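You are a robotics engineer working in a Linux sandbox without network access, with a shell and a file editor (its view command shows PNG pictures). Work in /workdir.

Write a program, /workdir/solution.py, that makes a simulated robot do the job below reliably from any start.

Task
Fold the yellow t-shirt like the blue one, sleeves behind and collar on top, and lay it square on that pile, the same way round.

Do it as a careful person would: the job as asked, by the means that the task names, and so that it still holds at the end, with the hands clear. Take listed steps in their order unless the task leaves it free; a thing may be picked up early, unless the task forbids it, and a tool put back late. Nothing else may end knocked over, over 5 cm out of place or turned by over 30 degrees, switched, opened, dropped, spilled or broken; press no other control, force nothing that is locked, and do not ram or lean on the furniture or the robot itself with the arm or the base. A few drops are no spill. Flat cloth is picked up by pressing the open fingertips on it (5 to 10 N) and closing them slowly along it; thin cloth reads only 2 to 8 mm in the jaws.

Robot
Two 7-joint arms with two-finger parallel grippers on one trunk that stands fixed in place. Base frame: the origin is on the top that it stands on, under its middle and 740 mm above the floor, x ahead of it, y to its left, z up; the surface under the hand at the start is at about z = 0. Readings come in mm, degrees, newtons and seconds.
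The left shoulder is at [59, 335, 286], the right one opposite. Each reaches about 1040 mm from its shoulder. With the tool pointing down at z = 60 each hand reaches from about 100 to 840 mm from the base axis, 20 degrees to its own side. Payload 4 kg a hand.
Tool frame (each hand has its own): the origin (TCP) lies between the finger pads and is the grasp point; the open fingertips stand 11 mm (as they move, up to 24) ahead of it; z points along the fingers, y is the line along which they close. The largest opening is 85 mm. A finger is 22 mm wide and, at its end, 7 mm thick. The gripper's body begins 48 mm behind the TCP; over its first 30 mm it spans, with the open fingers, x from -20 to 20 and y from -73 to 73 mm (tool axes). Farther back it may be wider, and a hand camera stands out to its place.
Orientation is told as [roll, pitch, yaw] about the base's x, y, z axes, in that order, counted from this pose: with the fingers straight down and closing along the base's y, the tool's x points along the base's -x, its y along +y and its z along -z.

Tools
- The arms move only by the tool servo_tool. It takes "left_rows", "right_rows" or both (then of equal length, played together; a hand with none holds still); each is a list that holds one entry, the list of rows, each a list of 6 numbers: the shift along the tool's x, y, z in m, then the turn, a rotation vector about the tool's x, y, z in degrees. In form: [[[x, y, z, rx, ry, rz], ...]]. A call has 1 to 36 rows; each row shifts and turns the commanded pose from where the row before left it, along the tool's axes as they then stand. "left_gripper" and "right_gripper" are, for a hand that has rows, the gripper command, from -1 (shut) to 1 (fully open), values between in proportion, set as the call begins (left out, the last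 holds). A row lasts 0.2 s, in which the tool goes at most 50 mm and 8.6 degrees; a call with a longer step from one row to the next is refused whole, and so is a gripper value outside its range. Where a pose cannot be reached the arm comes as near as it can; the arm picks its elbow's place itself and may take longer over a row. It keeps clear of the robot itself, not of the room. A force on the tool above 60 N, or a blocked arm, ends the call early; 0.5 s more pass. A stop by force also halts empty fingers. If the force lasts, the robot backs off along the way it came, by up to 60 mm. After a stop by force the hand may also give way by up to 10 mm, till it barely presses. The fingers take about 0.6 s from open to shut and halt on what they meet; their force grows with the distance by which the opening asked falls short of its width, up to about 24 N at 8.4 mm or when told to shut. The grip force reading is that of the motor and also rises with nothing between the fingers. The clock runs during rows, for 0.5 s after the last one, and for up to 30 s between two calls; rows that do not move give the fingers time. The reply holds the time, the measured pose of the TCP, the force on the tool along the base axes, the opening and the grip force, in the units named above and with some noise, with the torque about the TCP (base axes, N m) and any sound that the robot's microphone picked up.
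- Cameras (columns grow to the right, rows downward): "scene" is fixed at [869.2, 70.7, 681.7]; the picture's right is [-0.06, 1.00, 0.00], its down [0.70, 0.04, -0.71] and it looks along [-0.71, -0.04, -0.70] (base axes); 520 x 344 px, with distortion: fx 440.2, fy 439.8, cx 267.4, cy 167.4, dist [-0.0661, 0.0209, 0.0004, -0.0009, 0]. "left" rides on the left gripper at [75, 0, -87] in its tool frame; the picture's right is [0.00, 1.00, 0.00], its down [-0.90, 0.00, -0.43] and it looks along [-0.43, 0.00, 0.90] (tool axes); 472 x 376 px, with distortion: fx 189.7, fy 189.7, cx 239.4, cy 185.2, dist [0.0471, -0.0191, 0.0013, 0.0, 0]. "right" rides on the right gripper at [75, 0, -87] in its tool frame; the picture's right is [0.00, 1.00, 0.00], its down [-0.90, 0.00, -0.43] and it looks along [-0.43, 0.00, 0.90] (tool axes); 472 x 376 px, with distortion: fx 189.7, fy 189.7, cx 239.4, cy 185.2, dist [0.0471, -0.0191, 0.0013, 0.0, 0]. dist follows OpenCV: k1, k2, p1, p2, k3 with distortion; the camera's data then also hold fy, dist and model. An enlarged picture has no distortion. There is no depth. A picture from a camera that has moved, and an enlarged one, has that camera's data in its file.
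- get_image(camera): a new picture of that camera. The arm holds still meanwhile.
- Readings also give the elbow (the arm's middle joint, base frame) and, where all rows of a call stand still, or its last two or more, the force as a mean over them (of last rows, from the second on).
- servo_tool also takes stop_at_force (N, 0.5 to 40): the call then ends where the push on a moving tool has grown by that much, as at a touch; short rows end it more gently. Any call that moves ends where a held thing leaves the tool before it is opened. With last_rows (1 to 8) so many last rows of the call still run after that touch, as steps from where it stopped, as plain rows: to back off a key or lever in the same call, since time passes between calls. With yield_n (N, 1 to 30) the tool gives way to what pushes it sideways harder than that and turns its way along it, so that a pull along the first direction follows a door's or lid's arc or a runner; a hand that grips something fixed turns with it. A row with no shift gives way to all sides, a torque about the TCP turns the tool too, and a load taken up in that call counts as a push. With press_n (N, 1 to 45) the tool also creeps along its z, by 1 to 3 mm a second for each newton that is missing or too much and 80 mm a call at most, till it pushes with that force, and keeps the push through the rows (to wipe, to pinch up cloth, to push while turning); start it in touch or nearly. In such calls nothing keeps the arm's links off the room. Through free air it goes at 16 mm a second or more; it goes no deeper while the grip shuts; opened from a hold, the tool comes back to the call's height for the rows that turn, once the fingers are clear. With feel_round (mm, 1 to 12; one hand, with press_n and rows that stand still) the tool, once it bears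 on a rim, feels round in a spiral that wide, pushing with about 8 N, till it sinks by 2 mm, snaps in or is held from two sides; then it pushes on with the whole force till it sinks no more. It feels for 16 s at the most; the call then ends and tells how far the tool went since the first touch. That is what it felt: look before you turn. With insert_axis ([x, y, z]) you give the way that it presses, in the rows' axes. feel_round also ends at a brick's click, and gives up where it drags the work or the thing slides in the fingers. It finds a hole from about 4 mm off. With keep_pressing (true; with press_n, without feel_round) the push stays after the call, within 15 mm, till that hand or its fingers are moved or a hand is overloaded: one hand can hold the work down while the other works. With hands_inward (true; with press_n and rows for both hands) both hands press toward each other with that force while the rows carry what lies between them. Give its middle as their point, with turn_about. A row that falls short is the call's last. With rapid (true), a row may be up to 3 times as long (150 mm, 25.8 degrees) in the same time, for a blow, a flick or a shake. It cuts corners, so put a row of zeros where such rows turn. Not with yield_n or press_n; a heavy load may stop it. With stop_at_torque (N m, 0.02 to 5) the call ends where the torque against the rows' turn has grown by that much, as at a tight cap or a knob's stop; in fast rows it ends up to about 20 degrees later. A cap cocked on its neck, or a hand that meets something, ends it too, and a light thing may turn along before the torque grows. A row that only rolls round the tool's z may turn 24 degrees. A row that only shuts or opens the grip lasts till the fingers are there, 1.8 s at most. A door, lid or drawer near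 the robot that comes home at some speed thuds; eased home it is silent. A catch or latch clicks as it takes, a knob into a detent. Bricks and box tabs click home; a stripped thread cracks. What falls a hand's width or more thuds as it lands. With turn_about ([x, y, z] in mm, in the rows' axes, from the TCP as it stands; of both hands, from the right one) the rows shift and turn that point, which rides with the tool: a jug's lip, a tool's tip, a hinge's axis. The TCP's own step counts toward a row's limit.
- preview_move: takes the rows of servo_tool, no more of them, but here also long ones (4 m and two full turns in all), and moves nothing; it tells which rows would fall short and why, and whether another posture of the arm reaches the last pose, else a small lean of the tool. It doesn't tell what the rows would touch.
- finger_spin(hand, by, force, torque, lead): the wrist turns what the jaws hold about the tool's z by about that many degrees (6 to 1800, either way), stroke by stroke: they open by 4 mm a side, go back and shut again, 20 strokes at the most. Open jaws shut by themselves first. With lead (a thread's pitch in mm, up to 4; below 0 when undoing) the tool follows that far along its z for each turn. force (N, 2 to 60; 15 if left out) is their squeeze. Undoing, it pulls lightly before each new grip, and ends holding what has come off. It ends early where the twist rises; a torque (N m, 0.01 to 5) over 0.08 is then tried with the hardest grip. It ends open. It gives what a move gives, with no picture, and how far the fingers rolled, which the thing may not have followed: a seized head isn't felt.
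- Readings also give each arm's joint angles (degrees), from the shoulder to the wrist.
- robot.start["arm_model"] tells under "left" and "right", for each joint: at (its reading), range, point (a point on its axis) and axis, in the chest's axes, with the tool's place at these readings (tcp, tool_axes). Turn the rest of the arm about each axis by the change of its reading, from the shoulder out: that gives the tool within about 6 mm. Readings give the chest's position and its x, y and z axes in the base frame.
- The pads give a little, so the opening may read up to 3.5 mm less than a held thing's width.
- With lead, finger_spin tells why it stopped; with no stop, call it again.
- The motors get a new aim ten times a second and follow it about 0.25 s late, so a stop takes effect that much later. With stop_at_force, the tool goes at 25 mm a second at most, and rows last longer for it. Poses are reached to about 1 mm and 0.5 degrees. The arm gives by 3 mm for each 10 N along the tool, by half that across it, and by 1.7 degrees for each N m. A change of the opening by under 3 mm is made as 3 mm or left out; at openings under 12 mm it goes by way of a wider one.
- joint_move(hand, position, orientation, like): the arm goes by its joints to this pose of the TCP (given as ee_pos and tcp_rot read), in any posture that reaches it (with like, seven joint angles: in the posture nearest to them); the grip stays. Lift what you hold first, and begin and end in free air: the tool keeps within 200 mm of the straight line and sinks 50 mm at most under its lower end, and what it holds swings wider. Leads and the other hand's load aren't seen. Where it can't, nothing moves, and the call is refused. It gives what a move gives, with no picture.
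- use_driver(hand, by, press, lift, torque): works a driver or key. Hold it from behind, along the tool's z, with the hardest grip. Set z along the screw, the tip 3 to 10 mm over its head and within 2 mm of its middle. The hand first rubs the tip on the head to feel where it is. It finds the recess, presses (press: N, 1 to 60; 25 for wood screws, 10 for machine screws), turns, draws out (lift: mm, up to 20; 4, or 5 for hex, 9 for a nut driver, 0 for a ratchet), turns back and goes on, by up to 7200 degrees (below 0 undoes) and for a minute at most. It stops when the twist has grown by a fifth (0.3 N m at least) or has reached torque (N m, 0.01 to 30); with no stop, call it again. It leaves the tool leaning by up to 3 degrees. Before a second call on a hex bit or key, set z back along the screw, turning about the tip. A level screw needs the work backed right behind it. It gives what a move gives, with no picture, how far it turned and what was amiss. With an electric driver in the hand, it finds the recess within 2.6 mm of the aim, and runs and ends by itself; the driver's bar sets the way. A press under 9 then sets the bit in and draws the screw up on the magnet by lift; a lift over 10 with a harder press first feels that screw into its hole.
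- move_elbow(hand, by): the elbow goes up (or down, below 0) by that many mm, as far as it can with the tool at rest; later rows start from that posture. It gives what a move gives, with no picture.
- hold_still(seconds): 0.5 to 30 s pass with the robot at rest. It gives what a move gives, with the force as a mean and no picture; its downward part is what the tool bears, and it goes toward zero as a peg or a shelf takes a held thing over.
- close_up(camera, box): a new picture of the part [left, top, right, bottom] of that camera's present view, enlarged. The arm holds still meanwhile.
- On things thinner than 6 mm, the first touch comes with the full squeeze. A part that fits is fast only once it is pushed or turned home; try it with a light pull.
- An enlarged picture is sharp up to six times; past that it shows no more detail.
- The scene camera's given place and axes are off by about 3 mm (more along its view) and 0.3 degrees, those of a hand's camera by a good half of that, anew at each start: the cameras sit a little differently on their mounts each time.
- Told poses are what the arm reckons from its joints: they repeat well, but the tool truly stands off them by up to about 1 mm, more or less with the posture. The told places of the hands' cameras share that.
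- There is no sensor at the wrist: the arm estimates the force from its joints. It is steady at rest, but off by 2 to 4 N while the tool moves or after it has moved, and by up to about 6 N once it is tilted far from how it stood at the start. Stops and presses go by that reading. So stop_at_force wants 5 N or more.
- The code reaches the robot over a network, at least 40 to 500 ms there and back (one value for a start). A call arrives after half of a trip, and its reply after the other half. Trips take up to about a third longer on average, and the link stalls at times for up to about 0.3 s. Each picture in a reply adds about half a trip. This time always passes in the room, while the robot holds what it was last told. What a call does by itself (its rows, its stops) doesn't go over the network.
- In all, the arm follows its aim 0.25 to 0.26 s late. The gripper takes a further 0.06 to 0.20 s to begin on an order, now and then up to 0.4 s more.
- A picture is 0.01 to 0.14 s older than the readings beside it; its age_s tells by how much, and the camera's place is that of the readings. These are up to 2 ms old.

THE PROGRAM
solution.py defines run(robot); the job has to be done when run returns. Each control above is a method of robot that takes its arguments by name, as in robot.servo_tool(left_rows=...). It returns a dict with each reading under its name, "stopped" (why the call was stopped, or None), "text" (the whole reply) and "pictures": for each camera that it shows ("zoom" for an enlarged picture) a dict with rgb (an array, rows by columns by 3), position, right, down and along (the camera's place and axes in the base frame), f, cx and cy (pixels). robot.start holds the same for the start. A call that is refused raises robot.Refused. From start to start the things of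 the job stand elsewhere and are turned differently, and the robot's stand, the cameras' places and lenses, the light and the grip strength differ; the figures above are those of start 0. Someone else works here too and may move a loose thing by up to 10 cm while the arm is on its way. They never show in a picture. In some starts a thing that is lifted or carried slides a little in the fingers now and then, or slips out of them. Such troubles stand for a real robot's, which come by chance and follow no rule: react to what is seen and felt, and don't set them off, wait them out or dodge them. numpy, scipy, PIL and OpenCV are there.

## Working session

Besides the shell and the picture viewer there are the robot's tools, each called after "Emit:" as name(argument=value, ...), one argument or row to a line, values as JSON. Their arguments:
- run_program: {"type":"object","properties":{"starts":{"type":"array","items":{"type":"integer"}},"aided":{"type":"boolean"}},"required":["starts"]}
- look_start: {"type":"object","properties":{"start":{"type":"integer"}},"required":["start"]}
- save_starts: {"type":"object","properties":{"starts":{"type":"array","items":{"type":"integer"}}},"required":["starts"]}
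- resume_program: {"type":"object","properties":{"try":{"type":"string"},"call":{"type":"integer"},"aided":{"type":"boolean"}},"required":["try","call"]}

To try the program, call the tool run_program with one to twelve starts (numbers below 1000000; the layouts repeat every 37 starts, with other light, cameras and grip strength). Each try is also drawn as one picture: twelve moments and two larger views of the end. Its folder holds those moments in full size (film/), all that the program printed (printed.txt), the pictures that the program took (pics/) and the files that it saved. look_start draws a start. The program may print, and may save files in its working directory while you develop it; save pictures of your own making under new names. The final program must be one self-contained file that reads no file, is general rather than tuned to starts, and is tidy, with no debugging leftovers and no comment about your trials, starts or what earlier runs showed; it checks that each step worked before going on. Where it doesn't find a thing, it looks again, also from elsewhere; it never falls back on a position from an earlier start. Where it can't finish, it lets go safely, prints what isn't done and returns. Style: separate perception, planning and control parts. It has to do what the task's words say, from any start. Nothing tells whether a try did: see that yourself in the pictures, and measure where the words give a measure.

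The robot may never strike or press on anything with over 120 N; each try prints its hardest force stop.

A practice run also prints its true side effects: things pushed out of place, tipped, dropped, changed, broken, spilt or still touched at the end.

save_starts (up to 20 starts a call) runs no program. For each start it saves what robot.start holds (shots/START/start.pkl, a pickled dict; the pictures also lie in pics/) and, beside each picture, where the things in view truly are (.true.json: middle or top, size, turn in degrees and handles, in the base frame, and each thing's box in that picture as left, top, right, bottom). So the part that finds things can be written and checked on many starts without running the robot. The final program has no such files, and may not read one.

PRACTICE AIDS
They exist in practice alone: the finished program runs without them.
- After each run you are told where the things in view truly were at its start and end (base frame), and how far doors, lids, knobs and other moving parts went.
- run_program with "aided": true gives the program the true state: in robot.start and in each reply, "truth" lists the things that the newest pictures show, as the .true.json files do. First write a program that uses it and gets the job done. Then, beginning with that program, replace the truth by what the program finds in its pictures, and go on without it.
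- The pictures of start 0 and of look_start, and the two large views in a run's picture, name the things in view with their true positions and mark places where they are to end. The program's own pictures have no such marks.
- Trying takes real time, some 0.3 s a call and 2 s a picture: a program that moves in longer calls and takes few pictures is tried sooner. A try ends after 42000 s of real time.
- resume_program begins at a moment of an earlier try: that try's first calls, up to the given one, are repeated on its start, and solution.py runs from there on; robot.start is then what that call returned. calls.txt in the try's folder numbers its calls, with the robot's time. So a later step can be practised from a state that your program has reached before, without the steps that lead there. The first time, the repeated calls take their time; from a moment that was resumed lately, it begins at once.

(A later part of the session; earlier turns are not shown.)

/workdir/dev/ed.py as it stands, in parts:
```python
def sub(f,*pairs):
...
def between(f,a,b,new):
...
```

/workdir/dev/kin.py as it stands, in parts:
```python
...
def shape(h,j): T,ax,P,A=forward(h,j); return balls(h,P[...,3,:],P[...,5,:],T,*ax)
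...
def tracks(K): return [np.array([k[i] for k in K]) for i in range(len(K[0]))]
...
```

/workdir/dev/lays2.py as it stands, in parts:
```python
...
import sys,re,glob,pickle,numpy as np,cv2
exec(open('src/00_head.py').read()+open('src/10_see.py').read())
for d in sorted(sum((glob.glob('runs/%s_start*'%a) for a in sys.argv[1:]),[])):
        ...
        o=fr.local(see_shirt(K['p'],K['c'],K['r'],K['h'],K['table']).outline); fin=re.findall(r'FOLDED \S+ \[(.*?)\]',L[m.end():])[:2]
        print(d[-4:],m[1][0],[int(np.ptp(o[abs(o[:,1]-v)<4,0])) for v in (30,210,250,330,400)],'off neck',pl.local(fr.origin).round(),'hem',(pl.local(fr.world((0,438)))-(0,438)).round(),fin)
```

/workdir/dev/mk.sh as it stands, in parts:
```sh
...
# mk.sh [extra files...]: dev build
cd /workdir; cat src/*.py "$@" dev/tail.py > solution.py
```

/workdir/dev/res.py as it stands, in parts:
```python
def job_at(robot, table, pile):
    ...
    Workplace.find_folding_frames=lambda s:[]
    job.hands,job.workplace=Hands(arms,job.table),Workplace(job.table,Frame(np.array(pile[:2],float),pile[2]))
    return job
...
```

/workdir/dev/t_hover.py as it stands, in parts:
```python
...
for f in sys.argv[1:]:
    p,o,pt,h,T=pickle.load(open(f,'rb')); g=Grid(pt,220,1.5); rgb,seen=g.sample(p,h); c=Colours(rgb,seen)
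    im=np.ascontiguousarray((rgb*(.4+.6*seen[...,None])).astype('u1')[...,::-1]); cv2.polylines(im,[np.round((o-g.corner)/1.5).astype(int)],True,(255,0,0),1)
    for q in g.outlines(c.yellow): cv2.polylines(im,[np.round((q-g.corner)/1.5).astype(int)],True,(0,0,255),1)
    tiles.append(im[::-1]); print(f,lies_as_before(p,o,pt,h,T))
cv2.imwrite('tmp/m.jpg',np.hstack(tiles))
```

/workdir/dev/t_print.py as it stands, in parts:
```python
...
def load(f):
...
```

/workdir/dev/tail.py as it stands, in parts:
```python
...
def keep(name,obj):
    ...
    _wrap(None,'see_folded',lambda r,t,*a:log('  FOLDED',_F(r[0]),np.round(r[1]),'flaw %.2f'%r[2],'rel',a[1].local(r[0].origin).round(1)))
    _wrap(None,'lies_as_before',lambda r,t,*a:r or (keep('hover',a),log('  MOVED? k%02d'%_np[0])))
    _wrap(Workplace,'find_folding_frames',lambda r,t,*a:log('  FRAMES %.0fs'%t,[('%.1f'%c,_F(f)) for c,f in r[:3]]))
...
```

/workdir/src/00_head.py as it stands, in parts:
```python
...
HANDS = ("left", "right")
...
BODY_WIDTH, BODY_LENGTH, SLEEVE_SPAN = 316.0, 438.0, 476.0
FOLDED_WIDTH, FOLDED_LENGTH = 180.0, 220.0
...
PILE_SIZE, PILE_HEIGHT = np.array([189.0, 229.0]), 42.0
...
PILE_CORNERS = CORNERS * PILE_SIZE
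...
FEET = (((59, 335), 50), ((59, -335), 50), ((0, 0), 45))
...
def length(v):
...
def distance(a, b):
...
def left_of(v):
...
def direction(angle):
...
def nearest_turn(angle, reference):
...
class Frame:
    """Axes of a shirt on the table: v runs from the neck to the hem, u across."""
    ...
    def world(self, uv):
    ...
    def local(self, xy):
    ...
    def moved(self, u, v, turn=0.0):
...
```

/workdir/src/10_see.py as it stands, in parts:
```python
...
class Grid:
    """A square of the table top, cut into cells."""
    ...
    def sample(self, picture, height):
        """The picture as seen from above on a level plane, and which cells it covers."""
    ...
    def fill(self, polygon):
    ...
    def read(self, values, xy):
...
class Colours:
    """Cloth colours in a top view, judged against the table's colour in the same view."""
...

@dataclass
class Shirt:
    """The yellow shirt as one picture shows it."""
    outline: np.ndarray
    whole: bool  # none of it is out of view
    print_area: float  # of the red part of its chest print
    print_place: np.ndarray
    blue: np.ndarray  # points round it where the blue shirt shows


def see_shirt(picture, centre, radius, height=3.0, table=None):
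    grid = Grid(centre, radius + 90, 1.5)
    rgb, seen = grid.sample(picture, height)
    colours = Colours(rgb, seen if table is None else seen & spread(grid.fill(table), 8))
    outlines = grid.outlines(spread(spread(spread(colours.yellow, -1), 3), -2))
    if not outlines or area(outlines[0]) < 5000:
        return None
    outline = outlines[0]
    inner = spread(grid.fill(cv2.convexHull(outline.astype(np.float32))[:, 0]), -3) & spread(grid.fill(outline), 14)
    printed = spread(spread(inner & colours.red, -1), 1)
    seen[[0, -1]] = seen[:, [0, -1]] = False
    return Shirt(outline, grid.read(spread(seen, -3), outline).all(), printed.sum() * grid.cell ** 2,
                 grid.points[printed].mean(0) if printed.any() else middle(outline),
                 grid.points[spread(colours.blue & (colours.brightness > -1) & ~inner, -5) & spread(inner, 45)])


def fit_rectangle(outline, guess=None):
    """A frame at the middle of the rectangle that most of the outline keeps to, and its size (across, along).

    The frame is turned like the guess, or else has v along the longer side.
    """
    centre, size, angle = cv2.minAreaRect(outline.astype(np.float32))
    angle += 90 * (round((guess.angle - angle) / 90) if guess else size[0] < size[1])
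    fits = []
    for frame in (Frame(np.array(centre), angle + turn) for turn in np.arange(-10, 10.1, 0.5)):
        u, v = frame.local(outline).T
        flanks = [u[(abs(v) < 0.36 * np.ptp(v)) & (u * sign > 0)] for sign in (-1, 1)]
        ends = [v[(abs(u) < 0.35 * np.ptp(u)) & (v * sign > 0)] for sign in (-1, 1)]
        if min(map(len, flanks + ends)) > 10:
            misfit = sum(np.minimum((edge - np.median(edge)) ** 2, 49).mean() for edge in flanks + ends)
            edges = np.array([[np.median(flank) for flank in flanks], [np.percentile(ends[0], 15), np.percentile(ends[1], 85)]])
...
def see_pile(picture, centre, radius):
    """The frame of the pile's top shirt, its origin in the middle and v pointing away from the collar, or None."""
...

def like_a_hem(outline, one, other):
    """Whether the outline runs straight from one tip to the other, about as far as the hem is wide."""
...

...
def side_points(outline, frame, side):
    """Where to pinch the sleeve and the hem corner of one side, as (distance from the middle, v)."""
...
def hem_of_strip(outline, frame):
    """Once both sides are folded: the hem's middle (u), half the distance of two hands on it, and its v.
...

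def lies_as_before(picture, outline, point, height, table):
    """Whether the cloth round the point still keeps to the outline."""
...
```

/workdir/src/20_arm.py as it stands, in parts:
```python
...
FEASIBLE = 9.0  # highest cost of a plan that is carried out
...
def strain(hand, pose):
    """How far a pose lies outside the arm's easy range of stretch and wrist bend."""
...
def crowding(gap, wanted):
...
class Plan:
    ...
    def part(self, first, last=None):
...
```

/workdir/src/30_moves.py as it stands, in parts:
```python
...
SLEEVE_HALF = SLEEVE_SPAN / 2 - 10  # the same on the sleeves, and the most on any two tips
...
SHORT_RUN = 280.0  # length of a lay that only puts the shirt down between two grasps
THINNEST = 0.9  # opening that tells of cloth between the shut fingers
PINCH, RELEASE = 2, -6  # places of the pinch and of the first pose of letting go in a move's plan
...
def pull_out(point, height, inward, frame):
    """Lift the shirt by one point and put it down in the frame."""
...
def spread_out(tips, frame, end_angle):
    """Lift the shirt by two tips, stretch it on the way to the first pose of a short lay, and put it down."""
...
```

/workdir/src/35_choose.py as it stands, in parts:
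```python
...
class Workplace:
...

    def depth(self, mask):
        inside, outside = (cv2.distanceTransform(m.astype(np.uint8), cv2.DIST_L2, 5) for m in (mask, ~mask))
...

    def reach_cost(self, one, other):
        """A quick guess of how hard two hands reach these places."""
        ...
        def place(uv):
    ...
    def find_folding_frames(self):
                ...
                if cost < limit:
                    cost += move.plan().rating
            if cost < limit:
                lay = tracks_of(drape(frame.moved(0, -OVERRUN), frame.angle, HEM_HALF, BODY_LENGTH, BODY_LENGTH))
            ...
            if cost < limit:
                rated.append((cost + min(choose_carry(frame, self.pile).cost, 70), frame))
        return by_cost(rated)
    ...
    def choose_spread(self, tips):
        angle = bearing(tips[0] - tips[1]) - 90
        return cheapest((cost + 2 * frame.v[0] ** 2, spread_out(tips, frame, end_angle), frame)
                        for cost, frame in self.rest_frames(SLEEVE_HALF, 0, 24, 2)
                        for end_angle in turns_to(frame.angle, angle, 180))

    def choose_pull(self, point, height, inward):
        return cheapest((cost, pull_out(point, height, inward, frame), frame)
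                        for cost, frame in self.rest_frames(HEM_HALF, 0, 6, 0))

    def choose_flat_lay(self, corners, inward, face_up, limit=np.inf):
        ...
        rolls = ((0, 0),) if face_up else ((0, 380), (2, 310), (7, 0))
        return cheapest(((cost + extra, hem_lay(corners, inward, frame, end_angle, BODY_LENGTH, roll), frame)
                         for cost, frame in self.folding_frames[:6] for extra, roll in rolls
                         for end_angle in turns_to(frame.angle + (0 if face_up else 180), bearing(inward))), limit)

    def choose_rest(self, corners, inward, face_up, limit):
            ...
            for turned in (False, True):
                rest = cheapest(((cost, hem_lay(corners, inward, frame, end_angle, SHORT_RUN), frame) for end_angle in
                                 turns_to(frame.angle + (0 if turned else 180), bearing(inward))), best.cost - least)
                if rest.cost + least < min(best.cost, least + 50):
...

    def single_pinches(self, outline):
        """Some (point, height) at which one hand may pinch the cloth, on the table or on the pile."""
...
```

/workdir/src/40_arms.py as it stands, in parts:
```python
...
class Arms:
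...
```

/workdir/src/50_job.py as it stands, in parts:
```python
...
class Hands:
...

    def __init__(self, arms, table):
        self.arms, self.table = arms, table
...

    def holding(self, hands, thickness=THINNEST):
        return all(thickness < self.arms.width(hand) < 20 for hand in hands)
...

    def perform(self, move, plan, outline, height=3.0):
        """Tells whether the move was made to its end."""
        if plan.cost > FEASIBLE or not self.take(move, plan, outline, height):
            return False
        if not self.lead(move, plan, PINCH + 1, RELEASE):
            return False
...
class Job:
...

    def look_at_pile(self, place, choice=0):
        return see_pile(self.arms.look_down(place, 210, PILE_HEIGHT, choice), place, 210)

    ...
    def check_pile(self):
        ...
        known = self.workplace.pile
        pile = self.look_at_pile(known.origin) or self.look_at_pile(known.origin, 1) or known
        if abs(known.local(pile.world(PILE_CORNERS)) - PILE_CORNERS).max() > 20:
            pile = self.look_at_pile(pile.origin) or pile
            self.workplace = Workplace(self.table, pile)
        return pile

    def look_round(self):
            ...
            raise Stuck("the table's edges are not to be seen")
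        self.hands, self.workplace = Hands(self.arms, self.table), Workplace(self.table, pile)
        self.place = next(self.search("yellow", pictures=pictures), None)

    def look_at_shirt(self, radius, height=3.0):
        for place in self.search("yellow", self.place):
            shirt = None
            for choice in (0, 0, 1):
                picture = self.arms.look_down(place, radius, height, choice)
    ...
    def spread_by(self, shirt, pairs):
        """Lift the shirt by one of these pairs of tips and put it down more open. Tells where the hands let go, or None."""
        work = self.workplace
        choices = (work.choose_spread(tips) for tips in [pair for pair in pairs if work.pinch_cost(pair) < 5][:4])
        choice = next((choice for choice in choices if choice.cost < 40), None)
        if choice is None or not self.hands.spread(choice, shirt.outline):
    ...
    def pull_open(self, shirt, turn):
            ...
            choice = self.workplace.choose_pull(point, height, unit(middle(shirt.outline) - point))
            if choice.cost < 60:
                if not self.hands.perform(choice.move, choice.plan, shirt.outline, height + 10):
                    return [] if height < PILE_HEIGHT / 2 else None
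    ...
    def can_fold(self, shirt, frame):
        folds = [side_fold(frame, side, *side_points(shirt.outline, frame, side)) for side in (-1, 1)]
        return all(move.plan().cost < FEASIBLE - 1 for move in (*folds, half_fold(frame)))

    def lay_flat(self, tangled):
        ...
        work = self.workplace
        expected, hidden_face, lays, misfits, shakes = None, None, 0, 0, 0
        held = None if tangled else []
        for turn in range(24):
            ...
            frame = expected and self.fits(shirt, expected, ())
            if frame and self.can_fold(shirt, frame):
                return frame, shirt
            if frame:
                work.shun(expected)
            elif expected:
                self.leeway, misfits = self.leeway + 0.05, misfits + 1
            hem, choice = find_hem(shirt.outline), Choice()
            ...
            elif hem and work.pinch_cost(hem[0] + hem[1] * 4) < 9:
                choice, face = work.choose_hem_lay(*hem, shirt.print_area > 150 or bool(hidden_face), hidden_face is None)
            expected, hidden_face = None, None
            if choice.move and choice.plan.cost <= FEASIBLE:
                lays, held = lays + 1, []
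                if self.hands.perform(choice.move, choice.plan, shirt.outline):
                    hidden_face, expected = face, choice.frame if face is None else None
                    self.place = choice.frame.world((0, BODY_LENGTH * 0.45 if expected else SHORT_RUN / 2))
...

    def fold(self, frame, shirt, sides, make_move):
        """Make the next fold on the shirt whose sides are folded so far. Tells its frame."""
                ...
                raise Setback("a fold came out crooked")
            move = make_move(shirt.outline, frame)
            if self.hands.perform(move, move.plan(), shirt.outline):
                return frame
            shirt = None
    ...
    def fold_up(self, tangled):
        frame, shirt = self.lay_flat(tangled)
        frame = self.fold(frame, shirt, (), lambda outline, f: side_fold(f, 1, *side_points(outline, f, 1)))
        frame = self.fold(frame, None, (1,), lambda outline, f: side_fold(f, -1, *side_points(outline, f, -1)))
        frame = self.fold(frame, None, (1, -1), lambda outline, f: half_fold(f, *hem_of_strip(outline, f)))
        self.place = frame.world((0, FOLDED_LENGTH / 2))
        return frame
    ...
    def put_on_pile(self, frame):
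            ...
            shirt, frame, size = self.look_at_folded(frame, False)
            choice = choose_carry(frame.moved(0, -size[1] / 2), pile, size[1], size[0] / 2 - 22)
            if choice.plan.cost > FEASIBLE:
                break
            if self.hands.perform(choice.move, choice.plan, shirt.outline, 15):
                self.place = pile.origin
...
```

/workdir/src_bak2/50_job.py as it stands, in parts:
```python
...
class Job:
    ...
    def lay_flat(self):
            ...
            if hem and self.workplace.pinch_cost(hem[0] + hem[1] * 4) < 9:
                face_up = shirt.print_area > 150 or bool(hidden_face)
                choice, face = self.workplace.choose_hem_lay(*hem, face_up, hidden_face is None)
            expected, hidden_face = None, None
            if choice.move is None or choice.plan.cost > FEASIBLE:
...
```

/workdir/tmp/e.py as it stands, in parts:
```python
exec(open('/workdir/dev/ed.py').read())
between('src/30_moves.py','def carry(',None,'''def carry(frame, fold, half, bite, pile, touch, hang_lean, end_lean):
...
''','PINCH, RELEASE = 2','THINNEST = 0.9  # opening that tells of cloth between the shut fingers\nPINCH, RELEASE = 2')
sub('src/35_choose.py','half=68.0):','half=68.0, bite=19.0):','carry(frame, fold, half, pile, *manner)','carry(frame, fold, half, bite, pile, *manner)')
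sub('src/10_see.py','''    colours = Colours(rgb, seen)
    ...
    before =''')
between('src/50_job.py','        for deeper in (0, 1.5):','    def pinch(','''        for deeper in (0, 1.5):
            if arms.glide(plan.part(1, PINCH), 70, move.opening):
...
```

View /workdir/tmp/a.png

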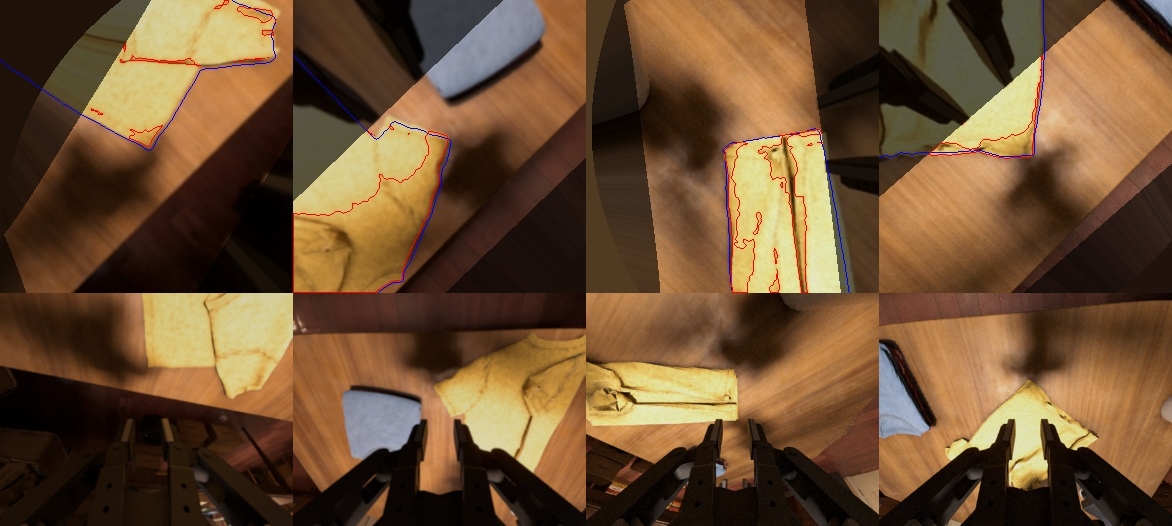

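```bash
cd /workdir && python3 - <<'E'
exec(open('dev/ed.py').read())
# ---- perception
between('src/10_see.py','def lies_as_before(',None,'''def lies_as_before(picture, point, outline, height, table, pile):
    """Whether, round the point, the cloth still keeps to the outline and the pile to its place."""
    grid = Grid(point, 220, 2.5)
    near, before = length(grid.points - point)[..., 0] < 55, grid.fill(outline)
    rgb, seen = grid.sample(picture, height)
    seen &= grid.fill(table) | spread(before, 30) & (height > PILE_HEIGHT)
    colours = Colours(rgb, seen & ~spread(rgb[..., 0] > 245, 2))
    cloth = colours.yellow | colours.red | (colours.brightness > 0.4)
    changed = colours.yellow & ~spread(before, 6) | spread(before, -6) & ~spread(cloth, 3)
    changed |= colours.blue & ~spread(before, 6) & ~spread(grid.fill(pile.world(PILE_CORNERS)), 16)
    return (changed & seen & near).sum() * grid.cell ** 2 < 500
''')
sub('src/10_see.py','def like_a_hem(','''def body_width(outline, frame):
    """The flat shirt's width under the sleeves."""
    u, v = frame.local(outline).T
    return sum(np.median(abs(u[(abs(v - 235) < 25) & (u * side > 0)])) for side in (-1, 1))


def like_a_hem(''')
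# ---- planning
between('src/35_choose.py','@dataclass\nclass Choice','    def depth(','''@dataclass
class Choice:
    """A move with its plan, the frame in which it leaves the shirt, and a cost that counts later moves too."""
    cost: float = np.inf
    move: Move = None
    plan: Plan = None
    frame: Frame = None

    @property
    def feasible(self):
        return self.move is not None and self.plan.cost <= FEASIBLE


def alike(frame, other):
    return distance(frame.origin, other.origin) / 60 + abs(nearest_turn(frame.angle - other.angle, 0)) / 18 < 1


class Workplace:
    """The table and the pile on it: where the shirt has room, and how to get it there."""

    def __init__(self, table, pile):
        self.table, self.shunned = table, []
        self.grid, self.coarse = Grid((350, 0), 850, 4.0), Grid((350, 0), 850, 16.0)
        self.to_edge = self.depth(self.grid.fill(table))
        spots = np.concatenate([self.coarse.points, np.zeros(self.coarse.points.shape[:2] + (4,))], -1)
        self.effort = [np.minimum(strain(hand, spots) / 25, 6) ** 1.5 for hand in HANDS]
        self.arrange(pile)

    def arrange(self, pile):
        """Plan the work round the pile."""
        things = self.grid.fill(pile.world(PILE_CORNERS * 1.03))
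        for foot, radius in FEET:
            things |= length(self.grid.points - foot)[..., 0] < radius
        self.pile, self.to_things = pile, self.depth(~things)
        self.folding_frames = self.find_folding_frames()

    def shun(self, frame):
        """Make a frame in which something went wrong, and those like it, a worse choice."""
        self.shunned.append(frame)
        self.folding_frames = by_cost((cost + 6 * alike(frame, other), other) for cost, other in self.folding_frames)

''')
sub('src/35_choose.py','    def reach_cost(','''    def finger_cost(self, move):
        """How near the fingers come to the pile where they pinch and let go on the table; endless if they would touch it."""
        ends = np.vstack([move.tracks[:, 0], move.tracks[:, -1]])
        if move.sweep is not None:
            ends = np.vstack([ends, move.tracks[:, -1] + np.r_[move.sweep, 0, 0, 0, 0]])
        ends = ends[ends[:, 2] < PILE_HEIGHT - 8]
        closing = left_of(direction(ends[:, 3])) * (move.opening / 2 + 8)
        fingers = np.vstack([ends[:, :2] + closing * side for side in (-1, 0, 1)])
        gap = length(np.maximum(abs(self.pile.local(fingers)) - PILE_SIZE / 2, 0)).min() - 18
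        return crowding(gap, 14) if gap > 0 else np.inf

    def cheapest(self, options, limit=np.inf):
        """The best of some (cost, move, frame), with the arms' effort added."""
        best = Choice()
        for cost, move, frame in by_cost((cost + self.finger_cost(move), move, frame) for cost, move, frame in options):
            if cost + 1 >= min(best.cost, limit):
                break
            plan = move.plan()
            if cost + plan.rating < best.cost:
                best = Choice(cost + plan.rating, move, plan, frame)
        return best

    def reach_cost(''',
'''                    cost += move.plan().rating
''','''                    cost += move.plan().rating
''',
'min(choose_carry(frame, self.pile).cost, 70)','min(self.choose_carry(frame, self.pile).cost, 70)',
'        return cheapest((cost + 2 * frame.v[0] ** 2, spread_out(tips, frame, end_angle), frame)\n                        for cost, frame in self.rest_frames(SLEEVE_HALF, 0, 24, 2)\n                        for end','        return self.cheapest((cost + 2 * frame.v[0] ** 2, spread_out(tips, frame, end_angle), frame)\n                             for cost, frame in self.rest_frames(SLEEVE_HALF, 0, 24, 2)\n                             for end',
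'        return cheapest((cost, pull_out(point, height, inward, frame), frame)\n                        for','        return self.cheapest((cost, pull_out(point, height, inward, frame), frame)\n                             for',
'''        return cheapest(((cost + extra, hem_lay(corners, inward, frame, end_angle, BODY_LENGTH, roll), frame)
                         for cost, frame in self.folding_frames[:6] for extra, roll in rolls
                         for end''','''        return self.cheapest(((cost + extra, hem_lay(corners, inward, frame, end_angle, BODY_LENGTH, roll), frame)
                              for cost, frame in self.folding_frames[:6] for extra, roll in rolls
                              for end''',
'''                rest = cheapest(((cost, hem_lay(corners, inward, frame, end_angle, SHORT_RUN), frame) for end_angle in
                                 turns''','''                rest = self.cheapest(((cost, hem_lay(corners, inward, frame, end_angle, SHORT_RUN), frame) for end_angle in
                                      turns''',
'    def single_pinches(','''    def choose_side_fold(self, outline, frame, side):
        """The fold of one side; near the pile or the table's edge, the hands pinch further in from the tips."""
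        sleeve, corner = side_points(outline, frame, side)
        sleeves = [sleeve - (shift, 0) for shift in (0, 15, 30, 45) if not shift or sleeve[0] - shift > 175]
        corners = [corner - shift for shift in ((0, 0), (12, 4), (0, 25))]
        return self.cheapest(
            (distance(one, sleeve) / 15 + distance(other, corner) / 8
             + crowding(self.grid.read(self.to_edge, frame.world(np.array([one, other]) * (side, 1))).min() - 10, 20),
             side_fold(frame, side, one, other), frame) for one in sleeves for other in corners)

    def choose_half_fold(self, frame, *hem):
        return self.cheapest([(0, half_fold(frame, *hem), frame)])

    def choose_carry(self, frame, pile, fold=FOLDED_LENGTH, half=68.0, bite=19.0):
        manners = ((0, -11, 0, 45), (1, 9, 35, 45), (2, -11, 0, 20), (4, 19, 30, 25), (6, -11, -20, 0))
        return self.cheapest((cost, carry(frame, fold, half, bite, pile, *manner), pile) for cost, *manner in manners)

    def single_pinches(''')
# ---- control
between('src/50_job.py','    def __init__(self, arms, table):','    def holding(','''    def __init__(self, arms, workplace):
        self.arms, self.workplace = arms, workplace
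        self.baulked = False  # the last move was given up because the cloth or the pile seemed to have been moved
        self.blocked = False  # it was given up because an arm could not follow it

    def take(self, move, plan, outline, height):
        """Go to the cloth and pinch it. Tells whether every hand holds it."""
        arms, work = self.arms, self.workplace
        arms.travel({hand: poses[0] for hand, poses in plan.poses.items()}, plan.joints)
        self.blocked = False
        self.baulked = not self.baulked and not all(
            lies_as_before(arms.picture(hand), poses[PINCH, :2], outline, height, work.table, work.pile)
            for hand, poses in plan.poses.items())
        if self.baulked:
            return False
        for deeper in (0, 1.5):
            if arms.glide(plan.part(1, PINCH), 70, move.opening) or not self.pinch(
                    {hand: poses[PINCH] - np.r_[0, 0, deeper, 0, 0, 0] for hand, poses in plan.poses.items()}, move.opening):
                break
            if self.holding(plan.poses, THINNEST if deeper else move.thickness):
                return True
            arms.glide({hand: [arms.aim[hand] + (0, 0, rise, 0, 0, 0) for rise in (2, 4, 6)] for hand in plan.poses},
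                       opening=move.opening)
        arms.glide(plan.part(0, 1), 70)
        return False

    def pinch(self, poses, opening):
        """Press the open fingertips on the cloth and close them, easing up as they lengthen. Tells whether they got down."""
        arms = self.arms
        if len(poses) == 1:
            # A single hand may meet the pile or thick cloth, so it feels its way down.
            if arms.glide({hand: [pose] for hand, pose in poses.items()}, 15, stop_at_force=12):
                poses = {hand: arms.aim[hand] for hand in poses}
        elif arms.glide({hand: [pose] for hand, pose in poses.items()}, 15):
            return False
        rises = np.array([-0.5, -1, -0.5, 0, 0.5]) + (opening - 34) / 6 * np.array([0.5, 1, 1, 1, 1])
        thick = {hand: 0.3 * max(arms.force(hand)[2] - 10, 0) for hand in poses}
        arms.glide({hand: [pose + (0, 0, rise + thick[hand], 0, 0, 0) for rise in rises] for hand, pose in poses.items()},
                   opening=0, rapid=False)
        return True

''')
sub('src/50_job.py','''    def perform(self, move, plan, outline, height=3.0):
        """Tells whether the move was made to its end."""
        if plan.cost > FEASIBLE or not self.take(move, plan, outline, height):
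            return False
''','''    def perform(self, choice, outline, height=3.0):
        """Tells whether the move was made to its end."""
        move, plan = choice.move, choice.plan
        if not choice.feasible or not self.take(move, plan, outline, height):
            return False
''',
'''        pile = self.look_at_pile(known.origin) or self.look_at_pile(known.origin, 1) or known
''','''        pile = self.look_at_pile(known.origin) or self.look_at_pile(known.origin, 1, 290) or known
''',
'            self.workplace = Workplace(self.table, pile)\n','            self.workplace.arrange(pile)\n',
'''    def look_at_pile(self, place, choice=0):
        return see_pile(self.arms.look_down(place, 210, PILE_HEIGHT, choice), place, 210)''','''    def look_at_pile(self, place, choice=0, radius=210):
        return see_pile(self.arms.look_down(place, radius, PILE_HEIGHT, choice), place, radius)''',
'''        self.hands, self.workplace = Hands(self.arms, self.table), Workplace(self.table, pile)
''','''        self.workplace = Workplace(self.table, pile)
        self.hands = Hands(self.arms, self.workplace)
''',
'''    def look_at_shirt(self, radius, height=3.0):
''','''    def look_at_shirt(self, radius, height=3.0):
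        if self.hands.baulked:
            self.check_pile()
''',
'self.hands.perform(choice.move, choice.plan, shirt.outline, height + 10)','self.hands.perform(choice, shirt.outline, height + 10)',
'if choice.cost < 40), None)','if choice.feasible and choice.cost < 40), None)',
'            if choice.cost < 60:\n','            if choice.feasible:\n',
'''        folds = [side_fold(frame, side, *side_points(shirt.outline, frame, side)) for side in (-1, 1)]
        return all(move.plan().cost < FEASIBLE - 1 for move in (*folds, half_fold(frame)))''',
'''        work = self.workplace
        folds = [work.choose_side_fold(shirt.outline, frame, side) for side in (-1, 1)] + [work.choose_half_fold(frame)]
        return all(choice.feasible and choice.plan.cost < FEASIBLE - 1 for choice in folds)''',
'''            if frame and self.can_fold(shirt, frame):
                return frame, shirt
            if frame:
                work.shun(expected)
            elif expected:
                self.leeway''','''            # Turning the shirt over may roll its edges under; it is then laid once more.
            if frame and not (face_up and body_width(shirt.outline, frame) < BODY_WIDTH + 2):
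                if self.can_fold(shirt, frame):
                    return frame, shirt
                work.shun(expected)
            elif expected and not frame:
                self.leeway''',
'''                choice, face = work.choose_hem_lay(*hem, shirt.print_area > 150 or bool(hidden_face), hidden_face is None)
''','''                face_up = shirt.print_area > 150 or bool(hidden_face)
                choice, face = work.choose_hem_lay(*hem, face_up, hidden_face is None)
''',
'        expected, hidden_face, lays, misfits, shakes = None, None, 0, 0, 0\n','        expected, hidden_face, face_up, lays, misfits, shakes = None, None, False, 0, 0, 0\n',
'            if choice.move and choice.plan.cost <= FEASIBLE:\n','            if choice.feasible:\n',
'if self.hands.perform(choice.move, choice.plan, shirt.outline):\n                    hidden','if self.hands.perform(choice, shirt.outline):\n                    hidden',
'def fold(self, frame, shirt, sides, make_move):','def fold(self, frame, shirt, sides):',
'''            move = make_move(shirt.outline, frame)
            if self.hands.perform(move, move.plan(), shirt.outline):
''','''            if len(sides) < 2:
                choice = self.workplace.choose_side_fold(shirt.outline, frame, -1 if sides else 1)
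            else:
                choice = self.workplace.choose_half_fold(frame, *hem_of_strip(shirt.outline, frame))
            if not choice.feasible:
                self.workplace.shun(frame)
                break
            if self.hands.perform(choice, shirt.outline):
''',
'''        frame = self.fold(frame, shirt, (), lambda outline, f: side_fold(f, 1, *side_points(outline, f, 1)))
        frame = self.fold(frame, None, (1,), lambda outline, f: side_fold(f, -1, *side_points(outline, f, -1)))
        frame = self.fold(frame, None, (1, -1), lambda outline, f: half_fold(f, *hem_of_strip(outline, f)))
''','''        for sides in ((), (1,), (1, -1)):
            frame, shirt = self.fold(frame, shirt, sides), None
''',
'''            choice = choose_carry(frame.moved(0, -size[1] / 2), pile, size[1], size[0] / 2 - 22)
            if choice.plan.cost > FEASIBLE:
                break
            if self.hands.perform(choice.move, choice.plan, shirt.outline, 15):''','''            choice = self.workplace.choose_carry(frame.moved(0, -size[1] / 2), pile, size[1], size[0] / 2 - 22)
            if not choice.feasible:
                self.workplace.shun(frame.moved(0, -size[1] / 2))
                break
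            if self.hands.perform(choice, shirt.outline, 15):''')
sub('dev/t_hover.py',"p,o,pt,h,T=pickle.load(open(f,'rb'));","a=pickle.load(open(f,'rb')); p,pt,o,h,T,P=a if len(a)==6 else (a[0],a[2],a[1],a[3],a[4],Frame(np.array(eval(__import__('re').findall(r'PILE \\((.*)\\)',open(f[:-13]+'log.txt').read())[0])[:2]),316.));","lies_as_before(p,o,pt,h,T)","lies_as_before(p,pt,o,h,T,P)")
sub('dev/tail.py',"keep('hover',a)","keep('hover',a[:5]+((a[5].origin,a[5].angle),))")
sub('dev/t_hover.py',"p,pt,o,h,T,P=a if len(a)==6","p,pt,o,h,T,P=a[:5]+(Frame(*a[5]),) if len(a)==6")
sub('dev/res.py',"job.hands,job.workplace=Hands(arms,job.table),Workplace(job.table,Frame(np.array(pile[:2],float),pile[2]))","job.workplace=Workplace(job.table,Frame(np.array(pile[:2],float),pile[2])); job.hands=Hands(arms,job.workplace)")
sub('dev/lays2.py',"'off neck'","'bw %.0f'%body_width(o,Frame(np.zeros(2),90.)),'off neck'")
E
python3 dev/t_hover.py runs/033*/k*hover.pkl runs/028*/k*hover.pkl; python3 dev/lays2.py 026 033 | cut -c1-42
```

```text
runs/033_start2214/k03_hover.pkl True
runs/033_start2214/k07_hover.pkl True
runs/028_start2178/k06_hover.pkl True
runs/028_start2178/k17_hover.pkl True
2119 T [233, 312, 314, 314, 313] bw 313 of
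2121 T [229, 316, 314, 314, 311] bw 314 of
2122 T [236, 321, 321, 318, 319] bw 320 of
2128 T [236, 317, 314, 314, 312] bw 315 of
2143 T [246, 312, 310, 313, 311] bw 310 of
2184 F [257, 324, 322, 319, 319] bw 322 of
2190 F [249, 321, 319, 315, 317] bw 319 of
2196 T [229, 316, 315, 315, 317] bw 315 of
2198 F [260, 324, 322, 321, 322] bw 322 of
2200 F [247, 325, 325, 322, 322] bw 324 of
2202 T [239, 322, 319, 315, 318] bw 321 of
2205 T [249, 326, 326, 326, 326] bw 326 of
2205 F [258, 330, 329, 326, 326] bw 329 of
2207 F [225, 321, 319, 319, 318] bw 320 of
2215 T [236, 309, 308, 309, 310] bw 308 of
2216 F [253, 326, 325, 318, 316] bw 324 of
2219 F [243, 329, 327, 322, 316] bw 327 of
```

```bash
cd /workdir && wc -l src/*.py
```

```text
  106 src/00_head.py
  408 src/10_see.py
  263 src/20_arm.py
  152 src/30_moves.py
  210 src/35_choose.py
  155 src/40_arms.py
  340 src/50_job.py
 1634 total
```

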